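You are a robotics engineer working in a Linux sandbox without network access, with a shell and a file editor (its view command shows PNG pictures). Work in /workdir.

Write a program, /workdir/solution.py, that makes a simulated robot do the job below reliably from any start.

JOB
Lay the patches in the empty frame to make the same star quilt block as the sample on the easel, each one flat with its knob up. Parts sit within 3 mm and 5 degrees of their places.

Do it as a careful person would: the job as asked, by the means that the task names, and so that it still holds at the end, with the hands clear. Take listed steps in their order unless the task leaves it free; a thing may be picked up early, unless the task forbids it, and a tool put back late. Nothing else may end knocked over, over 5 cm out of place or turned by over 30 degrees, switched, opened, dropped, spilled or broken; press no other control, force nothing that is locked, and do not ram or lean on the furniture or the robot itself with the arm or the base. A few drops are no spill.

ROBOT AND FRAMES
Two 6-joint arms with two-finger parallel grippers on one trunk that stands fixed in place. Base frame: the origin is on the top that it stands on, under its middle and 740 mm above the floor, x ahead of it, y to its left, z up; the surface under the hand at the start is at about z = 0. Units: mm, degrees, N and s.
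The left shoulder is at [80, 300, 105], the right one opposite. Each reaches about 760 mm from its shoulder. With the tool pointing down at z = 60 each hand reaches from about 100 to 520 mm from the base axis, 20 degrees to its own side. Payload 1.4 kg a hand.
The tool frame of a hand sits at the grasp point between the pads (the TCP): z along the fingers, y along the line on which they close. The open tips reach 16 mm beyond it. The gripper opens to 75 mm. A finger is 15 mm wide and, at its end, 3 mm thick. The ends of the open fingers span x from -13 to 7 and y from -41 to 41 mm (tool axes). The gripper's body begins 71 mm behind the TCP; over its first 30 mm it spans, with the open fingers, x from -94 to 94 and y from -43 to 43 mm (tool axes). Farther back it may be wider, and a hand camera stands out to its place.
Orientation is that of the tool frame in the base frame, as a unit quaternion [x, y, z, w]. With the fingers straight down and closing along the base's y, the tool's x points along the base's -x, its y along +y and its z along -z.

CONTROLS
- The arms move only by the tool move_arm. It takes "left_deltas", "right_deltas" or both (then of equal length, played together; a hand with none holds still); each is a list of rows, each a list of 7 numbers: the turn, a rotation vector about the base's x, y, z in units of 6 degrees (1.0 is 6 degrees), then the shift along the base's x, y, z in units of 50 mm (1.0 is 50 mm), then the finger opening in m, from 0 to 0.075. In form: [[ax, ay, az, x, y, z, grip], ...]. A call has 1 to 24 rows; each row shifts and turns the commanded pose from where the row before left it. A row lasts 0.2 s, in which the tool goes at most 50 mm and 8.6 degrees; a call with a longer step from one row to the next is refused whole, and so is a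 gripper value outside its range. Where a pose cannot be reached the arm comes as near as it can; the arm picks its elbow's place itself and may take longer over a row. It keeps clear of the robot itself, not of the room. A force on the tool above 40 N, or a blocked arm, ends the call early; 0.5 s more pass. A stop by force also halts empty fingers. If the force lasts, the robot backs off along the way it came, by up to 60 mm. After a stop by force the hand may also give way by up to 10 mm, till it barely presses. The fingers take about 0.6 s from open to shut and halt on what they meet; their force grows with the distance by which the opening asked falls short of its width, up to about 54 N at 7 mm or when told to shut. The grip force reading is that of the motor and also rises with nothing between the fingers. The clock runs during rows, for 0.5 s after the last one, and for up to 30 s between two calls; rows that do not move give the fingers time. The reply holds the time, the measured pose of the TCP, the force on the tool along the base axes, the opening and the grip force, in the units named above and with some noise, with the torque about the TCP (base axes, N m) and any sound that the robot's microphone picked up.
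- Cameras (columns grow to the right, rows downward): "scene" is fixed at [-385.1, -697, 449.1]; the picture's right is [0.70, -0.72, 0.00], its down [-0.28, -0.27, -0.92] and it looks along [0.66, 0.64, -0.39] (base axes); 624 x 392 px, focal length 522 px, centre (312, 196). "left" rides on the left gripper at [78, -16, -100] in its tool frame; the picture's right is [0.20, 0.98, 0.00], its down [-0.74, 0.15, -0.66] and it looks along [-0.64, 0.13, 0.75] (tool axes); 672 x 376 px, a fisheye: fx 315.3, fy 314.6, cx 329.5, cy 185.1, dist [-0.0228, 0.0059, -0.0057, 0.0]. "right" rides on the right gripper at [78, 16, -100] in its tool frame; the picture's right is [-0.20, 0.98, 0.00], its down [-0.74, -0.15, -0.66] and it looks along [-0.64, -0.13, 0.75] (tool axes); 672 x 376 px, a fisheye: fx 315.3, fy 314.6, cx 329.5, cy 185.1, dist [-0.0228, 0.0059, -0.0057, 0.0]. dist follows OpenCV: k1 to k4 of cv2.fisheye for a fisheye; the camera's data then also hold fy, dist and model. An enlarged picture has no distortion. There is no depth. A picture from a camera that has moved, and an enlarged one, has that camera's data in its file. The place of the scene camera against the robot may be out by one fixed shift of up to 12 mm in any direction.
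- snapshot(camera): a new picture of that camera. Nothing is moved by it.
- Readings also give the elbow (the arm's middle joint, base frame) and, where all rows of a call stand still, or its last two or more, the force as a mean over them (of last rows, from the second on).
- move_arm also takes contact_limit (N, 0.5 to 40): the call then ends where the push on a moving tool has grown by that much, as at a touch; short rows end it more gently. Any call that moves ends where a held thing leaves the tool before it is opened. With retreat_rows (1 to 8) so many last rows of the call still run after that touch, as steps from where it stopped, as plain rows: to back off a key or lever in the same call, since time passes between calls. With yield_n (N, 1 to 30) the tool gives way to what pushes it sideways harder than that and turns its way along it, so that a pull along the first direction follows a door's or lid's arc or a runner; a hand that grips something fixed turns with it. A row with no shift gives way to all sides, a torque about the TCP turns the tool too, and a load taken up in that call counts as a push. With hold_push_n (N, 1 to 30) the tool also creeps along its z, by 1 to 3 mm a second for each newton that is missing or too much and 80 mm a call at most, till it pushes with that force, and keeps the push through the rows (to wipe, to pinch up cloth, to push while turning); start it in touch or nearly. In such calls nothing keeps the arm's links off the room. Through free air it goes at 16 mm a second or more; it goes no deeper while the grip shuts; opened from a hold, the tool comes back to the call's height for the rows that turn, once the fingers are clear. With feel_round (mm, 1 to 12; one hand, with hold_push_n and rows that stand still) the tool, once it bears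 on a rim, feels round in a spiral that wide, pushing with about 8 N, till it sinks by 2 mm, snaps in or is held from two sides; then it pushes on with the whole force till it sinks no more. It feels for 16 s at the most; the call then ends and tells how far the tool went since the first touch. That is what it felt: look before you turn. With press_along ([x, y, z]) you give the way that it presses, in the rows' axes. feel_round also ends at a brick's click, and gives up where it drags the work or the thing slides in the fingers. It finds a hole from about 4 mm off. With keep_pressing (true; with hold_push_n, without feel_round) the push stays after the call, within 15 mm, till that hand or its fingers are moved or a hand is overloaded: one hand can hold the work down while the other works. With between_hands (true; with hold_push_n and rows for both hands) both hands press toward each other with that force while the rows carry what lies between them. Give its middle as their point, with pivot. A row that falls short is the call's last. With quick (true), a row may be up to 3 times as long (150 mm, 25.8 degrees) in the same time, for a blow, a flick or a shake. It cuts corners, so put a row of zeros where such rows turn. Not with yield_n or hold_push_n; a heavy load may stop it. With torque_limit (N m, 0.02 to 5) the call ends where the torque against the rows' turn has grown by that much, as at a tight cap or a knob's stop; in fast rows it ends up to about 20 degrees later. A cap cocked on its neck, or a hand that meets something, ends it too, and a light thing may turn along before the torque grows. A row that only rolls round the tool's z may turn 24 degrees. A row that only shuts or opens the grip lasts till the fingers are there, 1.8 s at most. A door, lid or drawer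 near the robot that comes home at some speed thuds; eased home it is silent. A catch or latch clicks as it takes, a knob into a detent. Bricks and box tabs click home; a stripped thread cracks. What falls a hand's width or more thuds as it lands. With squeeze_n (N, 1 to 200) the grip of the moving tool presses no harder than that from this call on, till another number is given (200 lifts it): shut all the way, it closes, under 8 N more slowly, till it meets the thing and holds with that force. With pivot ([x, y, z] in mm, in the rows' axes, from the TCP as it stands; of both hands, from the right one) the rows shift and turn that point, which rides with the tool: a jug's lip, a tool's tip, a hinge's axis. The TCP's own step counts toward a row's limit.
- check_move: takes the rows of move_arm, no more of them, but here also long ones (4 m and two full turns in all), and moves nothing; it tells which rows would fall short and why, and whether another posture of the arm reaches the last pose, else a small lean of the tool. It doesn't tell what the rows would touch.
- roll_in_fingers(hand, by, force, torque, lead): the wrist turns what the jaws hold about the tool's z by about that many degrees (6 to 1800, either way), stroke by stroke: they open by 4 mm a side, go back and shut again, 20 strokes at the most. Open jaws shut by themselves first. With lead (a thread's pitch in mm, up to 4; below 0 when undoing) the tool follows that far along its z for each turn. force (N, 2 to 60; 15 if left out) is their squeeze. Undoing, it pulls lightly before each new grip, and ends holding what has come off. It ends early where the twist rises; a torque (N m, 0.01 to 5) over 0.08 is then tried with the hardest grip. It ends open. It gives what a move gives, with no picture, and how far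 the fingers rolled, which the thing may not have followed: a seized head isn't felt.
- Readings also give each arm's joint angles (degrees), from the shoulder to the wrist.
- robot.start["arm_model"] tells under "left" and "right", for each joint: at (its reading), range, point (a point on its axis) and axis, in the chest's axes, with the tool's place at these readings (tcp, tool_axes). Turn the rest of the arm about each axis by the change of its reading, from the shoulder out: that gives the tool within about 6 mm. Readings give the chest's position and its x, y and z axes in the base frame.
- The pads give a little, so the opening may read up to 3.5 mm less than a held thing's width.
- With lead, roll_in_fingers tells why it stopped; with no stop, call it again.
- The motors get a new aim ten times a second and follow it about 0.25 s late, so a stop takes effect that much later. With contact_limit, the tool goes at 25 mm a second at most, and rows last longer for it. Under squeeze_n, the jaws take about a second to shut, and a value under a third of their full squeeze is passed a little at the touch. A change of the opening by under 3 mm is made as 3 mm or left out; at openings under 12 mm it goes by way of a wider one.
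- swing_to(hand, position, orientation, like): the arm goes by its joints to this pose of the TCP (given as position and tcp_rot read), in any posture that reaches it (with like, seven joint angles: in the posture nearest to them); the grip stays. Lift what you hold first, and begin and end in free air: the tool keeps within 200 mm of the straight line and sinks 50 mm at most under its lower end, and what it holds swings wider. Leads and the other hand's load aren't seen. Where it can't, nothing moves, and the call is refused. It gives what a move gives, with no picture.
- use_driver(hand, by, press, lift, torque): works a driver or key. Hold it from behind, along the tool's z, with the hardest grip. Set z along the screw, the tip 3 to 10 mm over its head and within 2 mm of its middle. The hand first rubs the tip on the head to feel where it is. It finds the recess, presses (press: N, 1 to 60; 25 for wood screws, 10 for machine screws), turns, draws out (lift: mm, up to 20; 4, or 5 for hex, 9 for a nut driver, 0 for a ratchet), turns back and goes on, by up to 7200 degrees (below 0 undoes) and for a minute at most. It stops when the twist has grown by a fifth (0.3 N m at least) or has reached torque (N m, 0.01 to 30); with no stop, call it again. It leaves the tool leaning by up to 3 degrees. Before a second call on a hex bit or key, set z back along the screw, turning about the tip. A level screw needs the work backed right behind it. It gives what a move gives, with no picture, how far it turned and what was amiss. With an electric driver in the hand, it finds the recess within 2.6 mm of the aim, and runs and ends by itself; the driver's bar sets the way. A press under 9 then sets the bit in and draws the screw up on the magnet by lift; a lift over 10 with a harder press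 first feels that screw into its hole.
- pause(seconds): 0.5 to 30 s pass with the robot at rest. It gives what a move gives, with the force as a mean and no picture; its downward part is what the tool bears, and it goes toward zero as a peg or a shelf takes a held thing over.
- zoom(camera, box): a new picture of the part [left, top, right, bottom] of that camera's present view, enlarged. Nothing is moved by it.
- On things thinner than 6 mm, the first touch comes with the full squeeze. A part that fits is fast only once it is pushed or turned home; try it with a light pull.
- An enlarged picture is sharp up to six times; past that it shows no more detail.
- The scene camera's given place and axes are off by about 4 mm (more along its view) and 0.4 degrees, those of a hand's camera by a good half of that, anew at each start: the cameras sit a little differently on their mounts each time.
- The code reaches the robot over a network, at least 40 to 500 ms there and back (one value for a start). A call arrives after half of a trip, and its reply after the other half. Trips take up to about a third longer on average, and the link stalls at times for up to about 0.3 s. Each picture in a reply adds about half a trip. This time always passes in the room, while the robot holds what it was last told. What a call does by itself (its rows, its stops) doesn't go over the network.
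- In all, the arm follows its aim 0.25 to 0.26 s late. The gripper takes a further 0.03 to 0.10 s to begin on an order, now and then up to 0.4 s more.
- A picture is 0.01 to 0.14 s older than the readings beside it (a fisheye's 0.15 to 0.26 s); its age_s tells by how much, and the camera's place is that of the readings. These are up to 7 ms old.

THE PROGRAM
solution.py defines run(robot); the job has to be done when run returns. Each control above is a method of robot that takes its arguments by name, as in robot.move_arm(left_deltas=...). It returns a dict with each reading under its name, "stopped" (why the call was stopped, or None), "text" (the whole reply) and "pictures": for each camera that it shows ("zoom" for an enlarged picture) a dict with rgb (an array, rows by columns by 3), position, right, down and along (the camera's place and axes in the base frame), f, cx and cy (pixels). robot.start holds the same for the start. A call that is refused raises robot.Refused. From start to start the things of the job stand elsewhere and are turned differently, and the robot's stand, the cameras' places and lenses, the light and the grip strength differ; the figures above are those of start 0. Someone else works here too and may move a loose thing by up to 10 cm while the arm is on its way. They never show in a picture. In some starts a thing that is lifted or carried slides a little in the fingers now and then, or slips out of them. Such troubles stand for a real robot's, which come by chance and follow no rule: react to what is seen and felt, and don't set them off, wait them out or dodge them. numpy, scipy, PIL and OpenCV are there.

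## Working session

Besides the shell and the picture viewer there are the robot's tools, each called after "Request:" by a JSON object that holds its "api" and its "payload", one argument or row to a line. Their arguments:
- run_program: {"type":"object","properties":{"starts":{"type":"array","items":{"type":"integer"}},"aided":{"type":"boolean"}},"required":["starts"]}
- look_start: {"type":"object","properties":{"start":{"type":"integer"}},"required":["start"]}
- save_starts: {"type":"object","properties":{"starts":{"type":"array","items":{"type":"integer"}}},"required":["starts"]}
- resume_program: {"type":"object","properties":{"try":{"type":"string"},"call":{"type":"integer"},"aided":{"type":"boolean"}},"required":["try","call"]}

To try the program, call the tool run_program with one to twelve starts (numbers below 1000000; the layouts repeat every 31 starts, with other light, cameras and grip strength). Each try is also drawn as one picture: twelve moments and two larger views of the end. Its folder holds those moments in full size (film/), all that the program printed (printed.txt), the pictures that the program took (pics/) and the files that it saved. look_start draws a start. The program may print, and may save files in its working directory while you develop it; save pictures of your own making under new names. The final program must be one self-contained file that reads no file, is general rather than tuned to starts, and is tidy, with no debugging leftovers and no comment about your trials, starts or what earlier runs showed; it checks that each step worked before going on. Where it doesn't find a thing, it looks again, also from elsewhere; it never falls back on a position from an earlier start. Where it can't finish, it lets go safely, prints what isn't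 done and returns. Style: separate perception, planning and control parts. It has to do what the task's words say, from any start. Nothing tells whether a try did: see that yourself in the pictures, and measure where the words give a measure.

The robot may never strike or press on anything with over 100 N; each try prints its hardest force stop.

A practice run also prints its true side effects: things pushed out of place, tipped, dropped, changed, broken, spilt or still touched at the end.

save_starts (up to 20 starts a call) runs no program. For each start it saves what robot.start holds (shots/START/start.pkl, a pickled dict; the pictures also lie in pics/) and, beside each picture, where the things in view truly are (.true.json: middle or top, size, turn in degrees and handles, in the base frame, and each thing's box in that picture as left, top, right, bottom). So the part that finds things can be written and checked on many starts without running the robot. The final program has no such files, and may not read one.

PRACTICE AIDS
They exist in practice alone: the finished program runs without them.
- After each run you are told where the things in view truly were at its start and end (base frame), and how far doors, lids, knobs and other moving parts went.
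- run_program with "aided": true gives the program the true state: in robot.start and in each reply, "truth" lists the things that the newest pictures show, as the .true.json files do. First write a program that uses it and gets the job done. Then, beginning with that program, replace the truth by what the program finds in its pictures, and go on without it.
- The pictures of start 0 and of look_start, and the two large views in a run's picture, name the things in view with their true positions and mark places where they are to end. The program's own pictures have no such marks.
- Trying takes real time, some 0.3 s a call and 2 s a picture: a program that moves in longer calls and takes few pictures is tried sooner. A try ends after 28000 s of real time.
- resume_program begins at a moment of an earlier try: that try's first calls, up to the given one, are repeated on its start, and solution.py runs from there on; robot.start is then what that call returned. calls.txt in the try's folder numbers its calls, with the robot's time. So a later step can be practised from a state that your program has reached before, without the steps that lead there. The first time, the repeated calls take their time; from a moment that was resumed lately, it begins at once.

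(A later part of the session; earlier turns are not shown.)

```bash
cd /workdir && cat src/g_job.py; cat dev/build.py dev/rec.py dev/sum.py dev/view.py
```

```text
# ======================================================================================
# The job
# ======================================================================================

# Viewpoints about an arm's own axis: azimuth, radius, height, roll and lean.
SURVEY = [(0, 300, 130, 0, 0), (-15, 370, 120, -70, 0), (-35, 360, 170, 0, 20),
          (-65, 260, 130, -60, 0), (-30, 190, 125, 0, 0), (30, 190, 125, 0, 0),
          (65, 230, 130, 75, 0), (42, 340, 165, 0, 18), (25, 340, 120, 70, 0),
          (5, 330, 190, 0, 22)]
SECOND_SURVEY = [(-20, 380, 130, -20, 15), (-50, 360, 120, 0, 8), (0, 200, 140, 80, 0),
                 (55, 300, 140, -30, 0), (30, 370, 130, 0, 10), (0, 300, 130, -45, 0)]
SAMPLE_LOOKS = [(azimuth, 330, 190, 0, 25) for azimuth in (5, 30, -25, 55, -45)]
PARKED = (-50, 210, 130, 0, 0)
# Spots at which to look for a missing patch: radius, then azimuths.
SEARCH_RINGS = {530: (-42, -20, 2, 25), 360: (-70, -35, 0, 35), 190: (-100, -45, 10, 65, 115)}
STAGES = (("corner",), ("large",), ("blue", "green"), ("centre",))


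class Held:
    """A patch in the fingers, kept in the axes of the hand's camera."""

    def __init__(self, arm, patch, picture):
        self.arm, self.kind = arm, patch.kind
        self.in_camera, self.in_tool = inverse(picture.pose) @ patch.pose, None
        self.update(picture, doubt(2.0, 1.5, 1.5, 4.0))

    def tool_for(self, pose):
        return pose @ inverse(self.in_tool)

    def update(self, picture, spread=doubt(0.5, 0.5, 0.7, 1.0)):
        """Measure the patch anew, in case it has slid; gives it as a thing."""
        patch = Thing(self.kind, picture.pose @ self.in_camera)
        found = fit(picture, patch, spread)
        if not found or found.support < 0.8:
            wider = fit(picture, patch, doubt(2.5, 2.5, 6.0, 8.0))
            if wider and (not found or wider.support > found.support + 0.1):
                found = wider
        #D note('inhand', found and (difference(found.pose, patch.pose) * UN, found.support, found.shown)); found and show(picture, Thing(self.kind, found.pose))
        if not self.arm.holds or not found or found.support < 0.5:
            raise Trouble(f"the {self.kind} patch is not seen in the hand")
        self.in_camera = inverse(picture.pose) @ found.pose
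        self.in_tool = inverse(picture.tool) @ found.pose
        return Thing(self.kind, found.pose)


class Job:
    def __init__(self, robot):
        self.arms = [Arm(robot, hand) for hand in HANDS]
        self.planner = Planner(self.arms)
        self.frame, self.loose, self.places, self.bare = None, [], [], None
        self.busy, self.held = None, None
        self.last_seen = None          # where a patch that has gone missing was last
        self.inspected = False

    def use(self, arm):
        """Let one arm work, with the other out of its way."""
        if self.busy not in (None, arm):
            self.busy.travel(self.busy.polar(*PARKED))
        self.busy = arm

    def view(self, arm, tool, box=WIDE):
        self.use(arm)
        arm.grip = 20.0
        arm.travel(tool)
        return arm.look(box)

    def laid(self, frame_pose, but=None):
        return [Thing(place.kind, frame_pose @ place.laid) for place in self.places
                if place.laid is not None and place is not but]

    def missing(self):
        known = [patch.kind for patch in self.loose + self.laid(self.frame.pose)]
        return [kind for kind, count in COUNTS.items() if known.count(kind) < count]

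    # ---- looking round ----

    def survey(self):
        pictures = []
        for viewpoints in (SURVEY, SECOND_SURVEY):
            pictures += [self.view(arm, arm.polar(*at)) for arm in self.arms for at in viewpoints]
            self.frame, self.loose = chart(self.arms, pictures)
            #D note('chart', len(self.loose), self.frame and self.frame.pose[:2, 3], [a.errors[:6] / DEG for a in self.arms]); keep('chart', self.frame, self.loose, [a.errors for a in self.arms], [p.pose for p in pictures])
            if self.frame:
                break
        else:
            raise Trouble("the empty frame was not found")
        self.frame.pose = flat_pose(*self.frame.pose[:2, 3], wrap(yaw_of(self.frame.pose), np.pi / 2))
        self.bare = bare_table(pictures, self.loose)

    def study_sample(self):
        """Read which colour each point of the star has."""
        for arm in sorted(self.arms, key=lambda arm: abs(arm.base[1] - self.frame.pose[1, 3])):
            for viewpoint in SAMPLE_LOOKS:
                seen = read_sample(self.view(arm, arm.polar(*viewpoint), [110, 0, 550, 376]))
                #D note('sample', viewpoint, seen and (seen[0][:3, 3], seen[0][:3, 2], ''.join((k or '?')[0] for k in seen[1])))
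                if seen and all(seen[1].count(kind) == count for kind, count in COUNTS.items()):
                    self.places = [Place(kind, pose) for kind, (_, pose) in zip(seen[1], star_places())]
                    self.planner.solids.append(easel_solid(seen[0]))
                    return
        raise Trouble("the sample could not be read")

    def search(self):
        """Look for missing patches, first where one was last seen and then all over the table."""
        spots = [(arm.polar(azimuth, radius, 0)[:2, 3], 1) for radius, azimuths in SEARCH_RINGS.items()
                 for arm in self.arms for azimuth in azimuths]
        if self.last_seen is not None:
            spots.sort(key=lambda spot: np.linalg.norm(spot[0] - self.last_seen))
            spots.insert(0, (self.last_seen, 3))
        self.last_seen = None
        for spot, count in spots:
            for arm, tool in self.planner.views(spot, count, 100):
                for sighting in find_patches(self.view(arm, tool), tilt=1.0):
                    self.add_loose(Thing(sighting.kind, sighting.on_table))
                #D note('search', spot, self.missing())
                if not self.missing():
                    return

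    def add_loose(self, patch):
        known = any(distance(patch.pose, other.pose) < 22 for other in self.loose)
        if patch.kind in self.missing() and not known and not overlap(patch, self.frame):
            self.loose.append(patch)

    def sight_frame(self, picture, guess=None, but=None):
        """The frame's pose as this picture shows it."""
        pose = self.frame.pose if guess is None else guess
        spread = doubt(2.5, 2.5, 0.6, 0.7) if guess is None else doubt(0.8, 0.8, 0.25, 0.25)
        found = fit(picture, Thing("frame", pose), spread, self.laid(pose, but))
        #D note('frame', found and (difference(found.pose, self.frame.pose) * UN, found.support, found.shown))
        if not found or found.support < 0.6:
            raise Trouble("the frame is not where it was")
        #D show(picture, Thing('frame', found.pose))
        return found.pose

    def measure(self, picture, frame, place):
        """The fit of a laid patch in a picture that shows enough of it, or None."""
        patch = Thing(place.kind, frame @ place.laid)
        found = fit(picture, patch, doubt(1.0, 0.3, 0.2, 1.5), self.laid(frame, place))
        #D found and show(picture, Thing(place.kind, found.pose))
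        return found if found and found.shown > 0.5 else None

    def inspect(self):
        """Measure all laid patches from several sides."""
        seen = {place: [] for place in self.places if place.laid is not None}
        for arm, tool in self.planner.views(self.frame.pose[:2, 3], 3, 110):
            picture = self.view(arm, tool)
            frame = self.sight_frame(picture)
            for place, fits in seen.items():
                if found := self.measure(picture, frame, place):
                    fits.append((difference(inverse(frame) @ found.pose, place.laid), found))
        for place, fits in seen.items():
            #D note('inspect', place.kind, [(s[[0, 1, 5]] * UN[[0, 1, 5]], f.support) for s, f in fits])
            steps = [step for step, found in fits if found.support > 0.6]
            if steps:
                place.laid = nudged(place.laid, np.median(steps, 0) * SIDEWAYS)
        self.inspected = True
        #D note('BLOCK', [(difference(p.laid, p.pose) * UN)[:2] for p in seen]); keep('block', [(p.kind, p.pose, p.laid) for p in self.places])

    # ---- taking and carrying ----

    def take(self, move):
        """Grip the patch by its knob, lift it and measure it in the hand."""
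        arm, patch = move.arm, move.patch
        self.use(arm)
        arm.grip = OPEN
        arm.travel(raised(patch.pose @ move.grip, 24))
        picture = arm.look(NEAR)
        self.loose.remove(patch)
        self.last_seen = patch.pose[:2, 3]
        others = self.laid(self.frame.pose)
        found = fit(picture, patch, doubt(3.5, 2.0, 0.8, 4.0), others)
        #D note('pick', found and (difference(found.pose, patch.pose) * UN, found.support, found.shown))
        if not found or found.support < 0.7 or not looks_like(picture, Thing(patch.kind, found.pose)):
            raise Trouble(f"the {patch.kind} patch is not where it was")
        #D show(picture, Thing(patch.kind, found.pose))
        pose = levelled(found.pose, found.pose[2, 3])
        arm.settle(raised(pose @ move.grip, 16), 2.0)
        arm.come_down(pose @ move.grip, 16)
        in_hand = inverse(arm.pose) @ pose
        if (inverse(pose) @ arm.pose)[2, 3] > move.grip[2, 3] + 6:
            raise Trouble("the fingers do not get down beside the knob")
        arm.set_grip(0.0)
        if not arm.holds:
            raise Trouble("the fingers missed the knob")
        arm.rise(14)
        picture = arm.look(NEAR)
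        self.held = Held(arm, Thing(patch.kind, picture.tool @ in_hand), picture)

    def let_go(self):
        arm, self.held, self.last_seen = self.busy, None, None
        arm.set_grip(OPEN - 3)
        arm.rise(26)

    def set_aside(self, pose):
        held, arm = self.held, self.held.arm
        arm.travel(held.tool_for(raised(pose, 16)))
        held.update(arm.look(NEAR))
        arm.settle(held.tool_for(raised(pose, 12)), 2.5)
        arm.come_down(held.tool_for(pose), 12, press=2.5)
        self.loose.append(Thing(held.kind, levelled(arm.pose @ held.in_tool, 0)))
        self.let_go()

    # ---- laying ----

    def glance(self, place, guess=None):
        """The frame's pose, and the held patch in the frame's axes."""
        picture = self.held.arm.look(MIDDLE)
        patch = self.held.update(picture)
        picture.hide(apply(patch.pose, np.vstack([patch.shape.corners, patch.shape.knob])))
        frame = self.sight_frame(picture, guess, place)
        return frame, inverse(frame) @ patch.pose

    def lower(self, place, entry):
        """Line the patch up over its entry and lower it on the floor; gives what glance gives."""
        held, arm = self.held, self.held.arm
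        frame, now = self.glance(place)
        for _ in range(4):
            for _ in range(3):
                arm.settle(held.tool_for(frame @ raised(entry, 11)), 0.7)
                frame, now = self.glance(place, frame)
                miss = difference(raised(entry, 11), now)
                #D note('hover', miss * UN)
                if size_of(miss) < 0.9:
                    break
            arm.follow([raised(arm.aim, FLOOR - now[2, 3] - 2.0)], 3.0)
            frame, now = self.glance(place, frame)
            #D note('down', difference(now, entry) * UN)
            if now[2, 3] < FLOOR + 2.0 and tilt_of(now) < 3 * DEG:
                return frame, now
            arm.rise(14)
        raise Trouble(f"the {place.kind} patch does not go in")

    def lay(self, place, goal):
        held, arm = self.held, self.held.arm
        target = shifted(goal, place.spread_by)
        entry = roomiest(Thing(place.kind, target), self.laid(np.eye(4)))
        #D note('entry', difference(entry, target) * UN, min([9] + [gap_between(footprint(Thing(place.kind, entry)), footprint(o)) for o in self.laid(np.eye(4))]))
        arm.travel(held.tool_for(self.frame.pose @ raised(entry, 26)))
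        self.inspected = False
        frame, now = self.lower(place, entry)
        for _ in range(2):
            if size_of(difference(target, now) * SIDEWAYS) < 0.6:
                break
            arm.slide(held.in_tool, frame @ target)
            frame, now = self.glance(place, frame)
            #D note('seated', difference(now, target) * UN)
        place.laid, place.tries = levelled(now, FLOOR), place.tries + 1
        self.let_go()
        picture = arm.look(MIDDLE)
        frame = self.sight_frame(picture, frame)
        found = self.measure(picture, frame, place)
        #D note('laid', found and (difference(inverse(frame) @ found.pose, target) * UN, found.support, found.shown))
        if found and found.support > 0.5:
            place.laid = levelled(inverse(frame) @ found.pose, FLOOR)

    # ---- the order of work ----

    def spots(self, kind):
        return free_spots(self.bare, self.arms, [self.frame, *self.loose], kind)

    def next_move(self):
        """Clear the frame of loose patches first, then lay the others from the rails inward."""
        free = [place for place in self.places if place.laid is None]
        stages = [kinds for kinds in STAGES if any(patch.kind in kinds for patch in self.loose)]
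        strays = [patch for patch in self.loose if overlap(patch, self.frame)]
        for kinds in stages:
            for patches in [[stray] for stray in strays] or [[p for p in self.loose if p.kind in kinds]]:
                places = [place for place in free if place.kind in kinds and not any(
                    overlap(stray, Thing(place.kind, self.frame.pose @ place.pose))
                    for stray in strays if stray not in patches)]
                if move := self.planner.choose(self.frame, patches, places, self.spots):
                    return move
        return None

    def take_up_if_off(self, *limits):
        """Count a laid patch that is too far off as loose again."""
        for place in self.places:
            if place.laid is not None and place.tries < 3 and place.is_off(*limits):
                #D note('OFF', place.kind, difference(place.laid, place.pose) * UN)
                self.loose.append(Thing(place.kind, self.frame.pose @ place.laid))
                place.laid = None
                return

    def step(self):
        """Do the next thing; gives False when nothing is left that can be done."""
        if self.missing():
            self.search()
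        if all(patch.kind == "centre" for patch in self.loose) and not self.inspected:
            self.inspect()
        if self.loose:
            self.take_up_if_off(1.3, 2.0, True)
        else:
            self.take_up_if_off(2.4, 3.5)
        move = self.next_move()
        if move is None:
            return False
        #D note('MOVE', move.patch.kind, move.arm.hand, move.cost, move.patch.pose[:2, 3], move.goal[:2, 3], 'lay' if move.place else 'relay', 'lean', np.arcsin(-move.grip[2, 0]) / DEG)
        self.move = move
        self.take(move)
        if move.place:
            self.lay(move.place, move.goal)
        else:
            self.set_aside(move.goal)
        return True

    def recover(self):
        """After a trouble: put down what is held, and get the empty hand clear."""
        arm, held = self.busy, self.held
        if held and arm.holds:
            arm.rise(14)
            pose = self.planner.parking(arm, arm.pose, inverse(held.in_tool), self.spots(held.kind))
            self.set_aside(pose)
            return
        if held:
            self.held, self.last_seen = None, arm.pose[:2, 3]
        arm.set_grip(OPEN)
        arm.rise(30)

    def work(self):
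        self.survey()
        self.study_sample()
        troubles = 0
        while troubles < 6:
            try:
                if not self.step():
                    break
            except Trouble as trouble:
                #D note('TROUBLE', trouble)
                troubles += 1
                self.recover()
        self.use(None)


def run(robot):
    #D robot = record(robot)
    job = Job(robot)
    try:
        job.work()
    except Trouble as trouble:
        print("Not done:", trouble)
    #D finish(); print('laid', sum(p.laid is not None for p in job.places), 'worst', max([0] + [round(distance(p.laid, p.pose), 1) for p in job.places if p.laid is not None]))
import glob,re,sys
mode=sys.argv[1] if len(sys.argv)>1 else 'dev'
s='\n'.join(open(f).read().rstrip('\n')+'\n' for f in sorted(glob.glob('/workdir/src/[a-z]_*.py')))
if mode=='final': s=re.sub(r'(?m)^ *#D .*\n','',s)
else:
    s=re.sub(r'(?m)^( *)#D ',r'\1',s)+open('/workdir/dev/rec.py').read()
    for f in sys.argv[2:]: s+='\n'+open(f).read()
compile(s,'solution.py','exec'); open('/workdir/solution.py','w').write(s); print(len(s.splitlines()),'lines')

# ---------------- development only ----------------
import pickle, time
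UN = np.r_[1, 1, 1, [1 / DEG] * 3]
np.set_printoptions(suppress=True, precision=1, linewidth=220, legacy='1.25')
DEV = dict(pics=[], keep=[], shows=[], truth=None, t=0, calls=0, file=None)
def note(*a):
    if DEV['file'] is None: DEV['file'] = open('notes.txt', 'w')
    def f(v):
        if isinstance(v, (float, np.floating)): return f'{v:.2f}'
        if isinstance(v, (tuple, list)): return '(' + ' '.join(map(f, v)) + ')'
        return str(v)
    print(f"[{DEV['calls']} p{len(DEV['pics']) - 1} {DEV['t']:.0f}s]", *map(f, a), file=DEV['file'], flush=True)
def keep(name, *a):
    def plain(v):
        if isinstance(v, Thing): return (v.kind, v.pose.copy())
        if isinstance(v, list): return [plain(x) for x in v]
        return v
    DEV['keep'].append((name, len(DEV['pics']) - 1, *map(plain, a))); finish()
def show(picture, thing): DEV['shows'].append((picture.number, thing.kind, inverse(picture.pose) @ thing.pose))
def truth_in_frame(place):
    T = DEV['truth'] or []
    return [(t['name'][:2], t['centre'], t['yaw'], t['tilt']) for t in T if 'patch' in t['name'] and (t['centre'][2] > 12 or t['tilt']) and t not in DEV.setdefault('told', []) and not DEV['told'].append(t)]
_init = Picture.__init__
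def _picture(self, shot, arm, tool, opening):
    _init(self, shot, arm, tool, opening); self.number = len(DEV['pics'])
    DEV['pics'].append(dict(shot={k: v for k, v in shot.items() if k != 'rgb'}, hand=arm.hand, tool=tool, opening=opening, errors=arm.errors.copy(), truth=DEV['truth'], call=DEV['calls']))
    if self.number % 10 == 0: finish()
Picture.__init__ = _picture
def finish(): pickle.dump({k: v for k, v in DEV.items() if k != 'file'}, open('dev.pkl', 'wb'))
def record(robot):
    DEV['start'] = {k: v for k, v in robot.start.items() if k != 'pictures'}
    class R:
        def __getattr__(self, name):
            v = getattr(robot, name)
            if name in ('start', 'Refused'): return v
            def call(**k):
                r = v(**k); DEV['calls'] += 1; DEV['t'] = r.get('time_s', DEV['t'])
                if r.get('truth'): DEV['truth'] = r['truth']
                return r
            return call
    return R()
"""sum.py RUNGLOB [level]: compact account of a run's notes"""
import sys,glob,re,numpy as np
lvl=int(sys.argv[2]) if len(sys.argv)>2 else 1
def nums(s): return [float(x) for x in re.findall(r'-?\d+\.?\d*',s)]
for d in sorted(glob.glob(f'/workdir/runs/{sys.argv[1]}*')):
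    try: L=open(d+'/notes.txt').read().splitlines()
    except OSError: continue
    print('==',d[14:]); line=''; bad=False; slides=0; n=0
    def flush():
        global line,bad
        if line and (lvl>1 or bad): print(line)
        line='';bad=False
    for l in L:
        m=re.match(r'\[(\d+) p(-?\d+) (\d+)s\] (\S+) ?(.*)',l)
        if not m: continue
        c,p,t,k,r=m.groups()
        if k!='slide' and k!='send' and slides: line+=f' s{slides}'; slides=0
        if k=='MOVE': flush(); w=r.split(); v=nums(r); n+=1; line=f'{c}/p{p} {w[0][:3]}{w[1][0].upper()}{"*" if "relay" in r else ""} {v[-1]:.0f}° ({v[1]:.0f},{v[2]:.0f})>({v[3]:.0f},{v[4]:.0f}):'
        elif k=='pick':
            v=nums(r); line+=' pick-None' if not v else f' pk{np.hypot(*v[:2]):.0f}'+(f'!{v[6]}' if v[6]<.85 else ''); bad|=not v or v[6]<.85
        elif k in('inhand','frame'):
            v=nums(r); big=v and k=='inhand' and ' h' in line and (np.linalg.norm(v[:3])>1.2 or np.linalg.norm(v[3:6])>3)
            if not v or v[6]<.75 or big: line+=f' {k[0].upper()}[p{p} '+(f'{v[6]}' if v else 'None')+(f' {v[:6]}' if big else '')+']'; bad=True
        elif k=='hover': line+=' h'
        elif k=='down': v=nums(r); line+=f' d({v[0]},{v[1]},{v[2]})'; bad|=v[2]>2
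        elif k=='slide': slides+=1
        elif k=='seated': v=nums(r); line+=f'>{np.hypot(*v[:2]):.1f}'
        elif k=='laid':
            v=nums(r); line+=' L-None' if not v else f' L({v[0]},{v[1]},{v[5]}°)'+(f'!{v[6]}' if v[6]<.8 else ''); bad|=not v or np.hypot(*v[:2])>1.2 or v[6]<.7
        elif k=='send':
            if not r.endswith('None ()'): line+=' STOP['+r[r.index(']')+1:][:90]+']'; bad=True
        elif k in('TROUBLE','OFF'): line+=f' {k}@{c}/p{p} {r}'; bad=True
        elif k=='search': line+=' S'; bad=True
        elif k=='chart': flush(); print('chart',r[:r.index(']')+1])
        elif k=='sample' and (lvl>1 or '?' in r or 'None' in r): flush(); print('sample p'+p,r[r.index(')')+1:])
        elif k=='BLOCK': flush(); v=np.array(nums(r)).reshape(-1,2); print(f'block p{p} n={len(v)} worst {np.hypot(*v.T).max():.1f}' if len(v) else 'block empty')
        elif k[0].isupper() and k.isupper(): line+=f' {k}@{c}/p{p} {r[:150]}'; bad=True
    flush(); print('moves',n,'last',L[-1][:24])
"""view.py RUN cols size idx...  : pictures of a run with the fitted things drawn"""
exec(open('/workdir/dev/lib.py').read())
def load_run(run):
    d=glob.glob(f'/workdir/runs/{run}*')[0]; D=pickle.load(open(d+'/dev.pkl','rb'))
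    files=sorted(glob.glob(d+'/pics/*zoom.png'))
    def pic(i):
        m=D['pics'][i]; arm=Kinematics(D['start'],m['hand']); arm.errors=m['errors']; arm.hand=m['hand']
        rgb=cv2.imread(files[i+len(files)-len(D['pics']) if D.get('resumed') else i])[...,::-1]
        P=Picture(dict(m['shot'],rgb=rgb),arm,m['tool'],m['opening']); P.rgb=rgb; P.truth=m['truth']; P.call=m['call']
        P.things=[Thing(k,P.pose@T) for n,k,T in D['shows'] if n==i]
        return P
    return D,pic
if __name__=='__main__':
    D,pic=load_run(sys.argv[1]); cols,size=int(sys.argv[2]),int(sys.argv[3]); idx=[]
    for a in sys.argv[4:]: idx+=list(range(*map(int,a.split(':')))) if ':' in a else [int(a)]
    ims=[]
    for i in idx:
        P=pic(i); im=draw(P,P.things); im=cv2.resize(im,(size,size*im.shape[0]//im.shape[1]),interpolation=cv2.INTER_AREA)
        pad=np.zeros((size,size,3),np.uint8); pad[:im.shape[0]]=im[:size]; ims.append(label(pad,i))
    sheet(ims,cols)
```

```bash
cd /workdir && sed -n 272,301p src/c_see.py; cat dev/lib.py dev/t10.py dev/t17.py dev/t15.py; ls runs; ls shots | head -40
```

```text
        weight = strength * clear * 20.0 / np.maximum(per_line, 15)
        step, offset = np.zeros(6), difference(pose, prior)
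        for _ in range(4):
            miss = found - edges.slopes @ step
            weighted = edges.slopes.T * weight / (1 + (2 * miss / width) ** 2) ** 2
            information = weighted @ edges.slopes
            step = np.linalg.solve(information + stiffness, weighted @ found - stiffness @ offset)
        pose = nudged(pose, step)
        edges.move_to(pose)
    on_edge = (strength > 0.3) & (abs(found - edges.slopes @ step) < 0.8 + 0.15 * edges.scale)
    tops = np.bincount(edges.wall, top)
    hits = np.maximum(np.bincount(edges.wall, on_edge & top), np.bincount(edges.wall, on_edge & ~top))
    return Fit(pose, information, np.minimum(hits, tops).sum() / max(tops.sum(), 1), edges.shown)


def fit(picture, thing, spread, others=(), riders=()):
    """Where the picture shows a thing that is believed to be at its pose, or None.

    Riders lie on the thing and help to place it; others only hide parts of it."""
    def placed(pose):
        move = pose @ inverse(thing.pose)
        return [Thing(part.kind, move @ part.pose) for part in (thing, *riders)]

    pose = thing.pose
    for share in (1.0, 0.5, 0.1):
        pose = align(picture, placed(pose), share * spread, others)
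        if pose is None:
            return None
    return refine(picture, placed(pose), thing.pose, spread, others)
import pickle,glob,cv2,numpy as np,sys,os,time
np.set_printoptions(suppress=True,precision=2,linewidth=200)
for _f in sorted(glob.glob('/workdir/src/[a-z]_*.py')): exec(compile(open(_f).read(),_f,'exec'))
def tool_of(r,h): return pose_of(Rotation.from_quat(r[h+'_tcp_rot']).as_matrix(),r[h+'_position'])
def load_survey(s):
    d=f'/workdir/runs/010_start{s}'; model,chest,log=pickle.load(open(d+'/log.pkl','rb'))
    arms={h:Kinematics({'arm_model':model,'chest position':chest},h) for h in HANDS}
    for h in HANDS: arms[h].hand=h
    pics=[];truth={}
    for (h,q,p,tr,tool),f in zip(log,sorted(glob.glob(d+'/pics/*zoom.png'))):
        p=dict(p,rgb=cv2.imread(f)[...,::-1]); P=Picture(p,arms[h],tool,20); P.rgb=p['rgb']; pics.append(P)
        for t in (tr if isinstance(tr,list) else list(tr.values())[0] if tr else []): truth[(t['name'],tuple(t['centre']))]=t
    return arms,pics,list(truth.values())
def load_old(run,s=14):
    st=pickle.load(open(f'/workdir/shots/{s}/start.pkl','rb')); arm=Kinematics(st,'right')
    pics=[];last=None
    for name,k,r,cmd in pickle.load(open(f'/workdir/runs/{run}/log.pkl','rb')):
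        if 'right_position' in r: last=r
        if name=='zoom':
            p=r['pictures']['zoom']; P=Picture(p,arm,tool_of(last,'right'),last['right_grip_width']); P.rgb=p['rgb']; P.truth=r.get('truth'); pics.append(P)
    return arm,pics
def draw(P,things,im=None,k=1,col=(255,0,255)):
    if im is None:
        im=cv2.resize(np.ascontiguousarray(P.rgb[...,::-1]),None,fx=k,fy=k,interpolation=cv2.INTER_CUBIC)
        cs,_=cv2.findContours(cv2.resize(P.hidden,None,fx=k,fy=k,interpolation=0),cv2.RETR_LIST,cv2.CHAIN_APPROX_SIMPLE); cv2.drawContours(im,cs,-1,(0,255,255),1)
    for t in things:
        e=Edges(P,[t],[o for o in things if o is not t])
        for p,r in zip(e.pixels,e.role): cv2.circle(im,tuple((((p+.5)*k-.5)*16).astype(int)),12,col if r!=FOOT else (255,255,0),-1,cv2.LINE_AA,4)
        if t.kind!='frame':
            for p in P.project(apply(t.pose,at_height(circle(KNOB_RADIUS,16),KNOB_TOP))): cv2.circle(im,tuple((((p+.5)*k-.5)*16).astype(int)),10,(0,255,0),-1,cv2.LINE_AA,4)
    return im
def sheet(ims,cols,name='/workdir/dev/t.jpg'):
    ims=list(ims)
    while len(ims)%cols: ims.append(ims[0]*0)
    cv2.imwrite(name,np.vstack([np.hstack(ims[i:i+cols]) for i in range(0,len(ims),cols)]),[1,92])
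def label(im,t): return cv2.putText(im,str(t),(4,20),0,.6,(0,255,255),2)
KIND={'centre patch':'centre','corner patch':'corner','large triangle patch':'large','blue point patch':'blue','green point patch':'green','empty frame':'frame'}
def true_candidates(t):
    """true poses (knob origin) that a truth entry may mean"""
    k=KIND.get(t['name'])
    if k is None: return k,[]
    x,y,z=t['centre']; yaw=t['yaw']*DEG; z0=t['foot_top_z'][0]
    if k in('centre','corner','frame'): return k,[flat_pose(x,y,yaw,z0)]
    off={'large':(0,-3.6)}.get(k,(-8.6,-8.6)); n=2 if k=='large' else 4
    return k,[flat_pose(x,y,yaw+i*2*np.pi/n,z0)@flat_pose(*off,0) for i in range(n)]
def true_error(thing,truth):
    best=None
    for t in truth:
        k,c=true_candidates(t)
        if k!=thing.kind: continue
        for T in c:
            dy=wrap(yaw_of(thing.pose)-yaw_of(T),thing.shape.period)/DEG
            e=np.r_[thing.pose[:3,3]-T[:3,3],dy]
            if best is None or np.linalg.norm(e)<np.linalg.norm(best): best=e
    return best
def load_chart(s):
    arms,pics,truth=load_survey(s)
    E,poses,fr,pa=pickle.load(open(f'/workdir/dev/chart{s}.pkl','rb'))
    for a,e in zip(arms.values(),E): a.errors=e
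    for P,T in zip(pics,poses): P.pose=T
    return arms,pics,truth,(None if fr is None else Thing('frame',fr)),[Thing(*p) for p in pa]
def mosaic(pics,things,step=2.,z=4):
    g=grid(800,step)+MAP[:2,3]; n=int(len(g)**.5); best=np.full((n,n),520.); im=np.zeros((n,n,3),np.float32)
    for P in pics:
        c,sh=P.from_above(raised(MAP,z),800,step); d=np.linalg.norm(g-P.eye[:2],axis=1).reshape(n,n)
        sh&=P.to_camera(at_height(g,0))[:,2].reshape(n,n)>10
        m=sh&(d<best); best[m]=d[m]; im[m]=c[m]
    im=np.ascontiguousarray((cv2.cvtColor(im,cv2.COLOR_LAB2BGR)**.8*255).astype(np.uint8))
    for t in things:
        p=(apply(t.pose,at_height(t.shape.outline,0))[:,:2]-MAP[:2,3]+800)/step
        cv2.polylines(im,[(p*16).astype(np.int32)],True,(255,0,255),1,cv2.LINE_AA,4)
    return np.ascontiguousarray(im.transpose(1,0,2)[::-1,::-1][int(300/step):int(1150/step)])
exec(open('dev/lib.py').read())
for s in map(int,sys.argv[1:]):
    arms,pics,truth=load_survey(s); t=time.time()
    frame,patches=chart(list(arms.values()),pics)
    print('start',s,len(patches),round(time.time()-t),'s frame',frame and (frame.pose[:2,3],round(yaw_of(frame.pose)/DEG,1),true_error(frame,truth)))
    for a in arms.values(): print('  ',a.errors[:10]/DEG,a.errors[10:13],a.errors[13:]/DEG)
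    print('  ',[(p.kind[:2],*true_error(p,truth)[[0,1,3]].round().astype(int).tolist()) for p in patches])
    pickle.dump(([a.errors for a in arms.values()],[P.pose for P in pics],frame and frame.pose,[(p.kind,p.pose) for p in patches]),open(f'dev/chart{s}.pkl','wb'))
# joint re-measurement of the partly filled frame in late pictures of run 014_start14
import sys; sys.argv=['x']; exec(open('dev/view.py').read().split("if __name__")[0])
D,pic=load_run('014_start14')
kinds=[k or ('green' if i%4==3 else 'blue') for i,(k,p) in enumerate(star_places())]; nom=[p for k,p in star_places()]
def near(k,xy): return min((i for i in range(17) if kinds[i]==k),key=lambda i:np.hypot(*(nom[i][:2,3]-xy)))
have=[i for i in range(17) if kinds[i] in('corner','large')]+[near('green',(58,-32)),near('green',(32,58)),near('blue',(58,32)),near('blue',(-32,58))]
laid={i:nom[i].copy() for i in have}
F=[k for k in D['keep'] if k[0]=='chart'][0][2][1]; F=flat_pose(*F[:2,3],wrap(yaw_of(F),np.pi/2))
idx=[217,218,219,220,221,222]; P=[pic(i) for i in idx]
for rnd in range(2):
    res={i:[] for i in have}
    for n,p in zip(idx,P):
        th=lambda f,sel:[Thing(kinds[i],f@laid[i]) for i in sel]
        t=time.time()
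        f=fit(p,Thing('frame',F),doubt(2.5,2.5,.6,.7),th(F,[i for i in have if SHAPES[kinds[i]] is POINT]),th(F,[i for i in have if SHAPES[kinds[i]] is not POINT]))
        f0=fit(p,Thing('frame',F),doubt(2.5,2.5,.6,.7),th(F,have))
        if not f: continue
        print(n,difference(f.pose,F)*[1,1,1,57,57,57],round(f.support,2),round(f.shown,2),'| alone',difference(f0.pose,f.pose)*[1,1,1,57,57,57],round(f0.support,2),round(time.time()-t,1))
        p.things=[Thing('frame',f.pose)]
        for i in have:
            g=fit(p,Thing(kinds[i],f.pose@laid[i]),doubt(1,.3,.2,1.5),th(f.pose,[j for j in have if j!=i]))
            if g and g.shown>.5: res[i].append((difference(inverse(f.pose)@g.pose,nom[i])[[0,1,5]]*[1,1,57],g.support)); p.things.append(Thing(kinds[i],g.pose))
    for i in have:
        if res[i]: m=np.median([r[0] for r in res[i]],0); laid[i]=nudged(nom[i],np.r_[m[:2],0,0,0,m[2]/57])
        if rnd: print(kinds[i][:3],nom[i][:2,3].round(),' '.join(f'({r[0]:.1f} {r[1]:.1f} {r[2]:.1f} s{s:.2f})' for r,s in res[i]))
sheet([label(draw(p,p.things),n) for n,p in zip(idx,P)],3)
exec(open('dev/lib.py').read())
for s in map(int,sys.argv[1:]):
    arms,pics,truth,frame,loose=load_chart(s); A=list(arms.values())
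    bare=bare_table(pics,loose); frame.pose=flat_pose(*frame.pose[:2,3],wrap(yaw_of(frame.pose),np.pi/2))
    places=[Place(k or ('green' if i%4==3 else 'blue'),p) for i,(k,p) in enumerate(star_places())]
    pl=Planner(A); print([(a.hand,(a.to_polar(t)[:4]*[1/DEG,1,1,1/DEG]).round()) for a,t in pl.views(frame.pose[:2,3],3,110)]); t=time.time(); out=[]
    for kinds in STAGES:
        while (P:=[p for p in places if p.kind in kinds and p.laid is None]) and (Q:=[p for p in loose if p.kind in kinds]):
            m=pl.choose(frame,Q,P,lambda k:free_spots(bare,A,[frame,*loose],k))
            if m is None: print('NO PLAN',[q.pose[:2,3] for q in Q]); break
            out.append(f"{m.patch.kind[:2]}{m.arm.hand[0].upper()}{'' if m.place else '*'} {m.cost:.0f}/{np.arcsin(-m.grip[2,0])/DEG:.0f}")
            if m.place: m.place.laid=m.goal; loose.remove(m.patch)
            else: m.patch.pose=m.goal
            if len(out)>40: break
    print(s,round(time.time()-t),len(free_spots(bare,A,[frame],'large')),' '.join(out))
002_start1
004_start0
005_start14
006_start14
007_start14
008_start14
009_start14
010_start1
010_start11
010_start13
010_start14
010_start20
010_start4
011_start14
012_start14
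013_start16
014_start13
014_start14
014_start16
015_start13
015_start14
016_start13
016_start14
0
1
10
11
12
13
14
15
16
17
18
19
2
20
21
22
23
24
25
26
27
28
29
3
30
4
5
6
7
8
9
```

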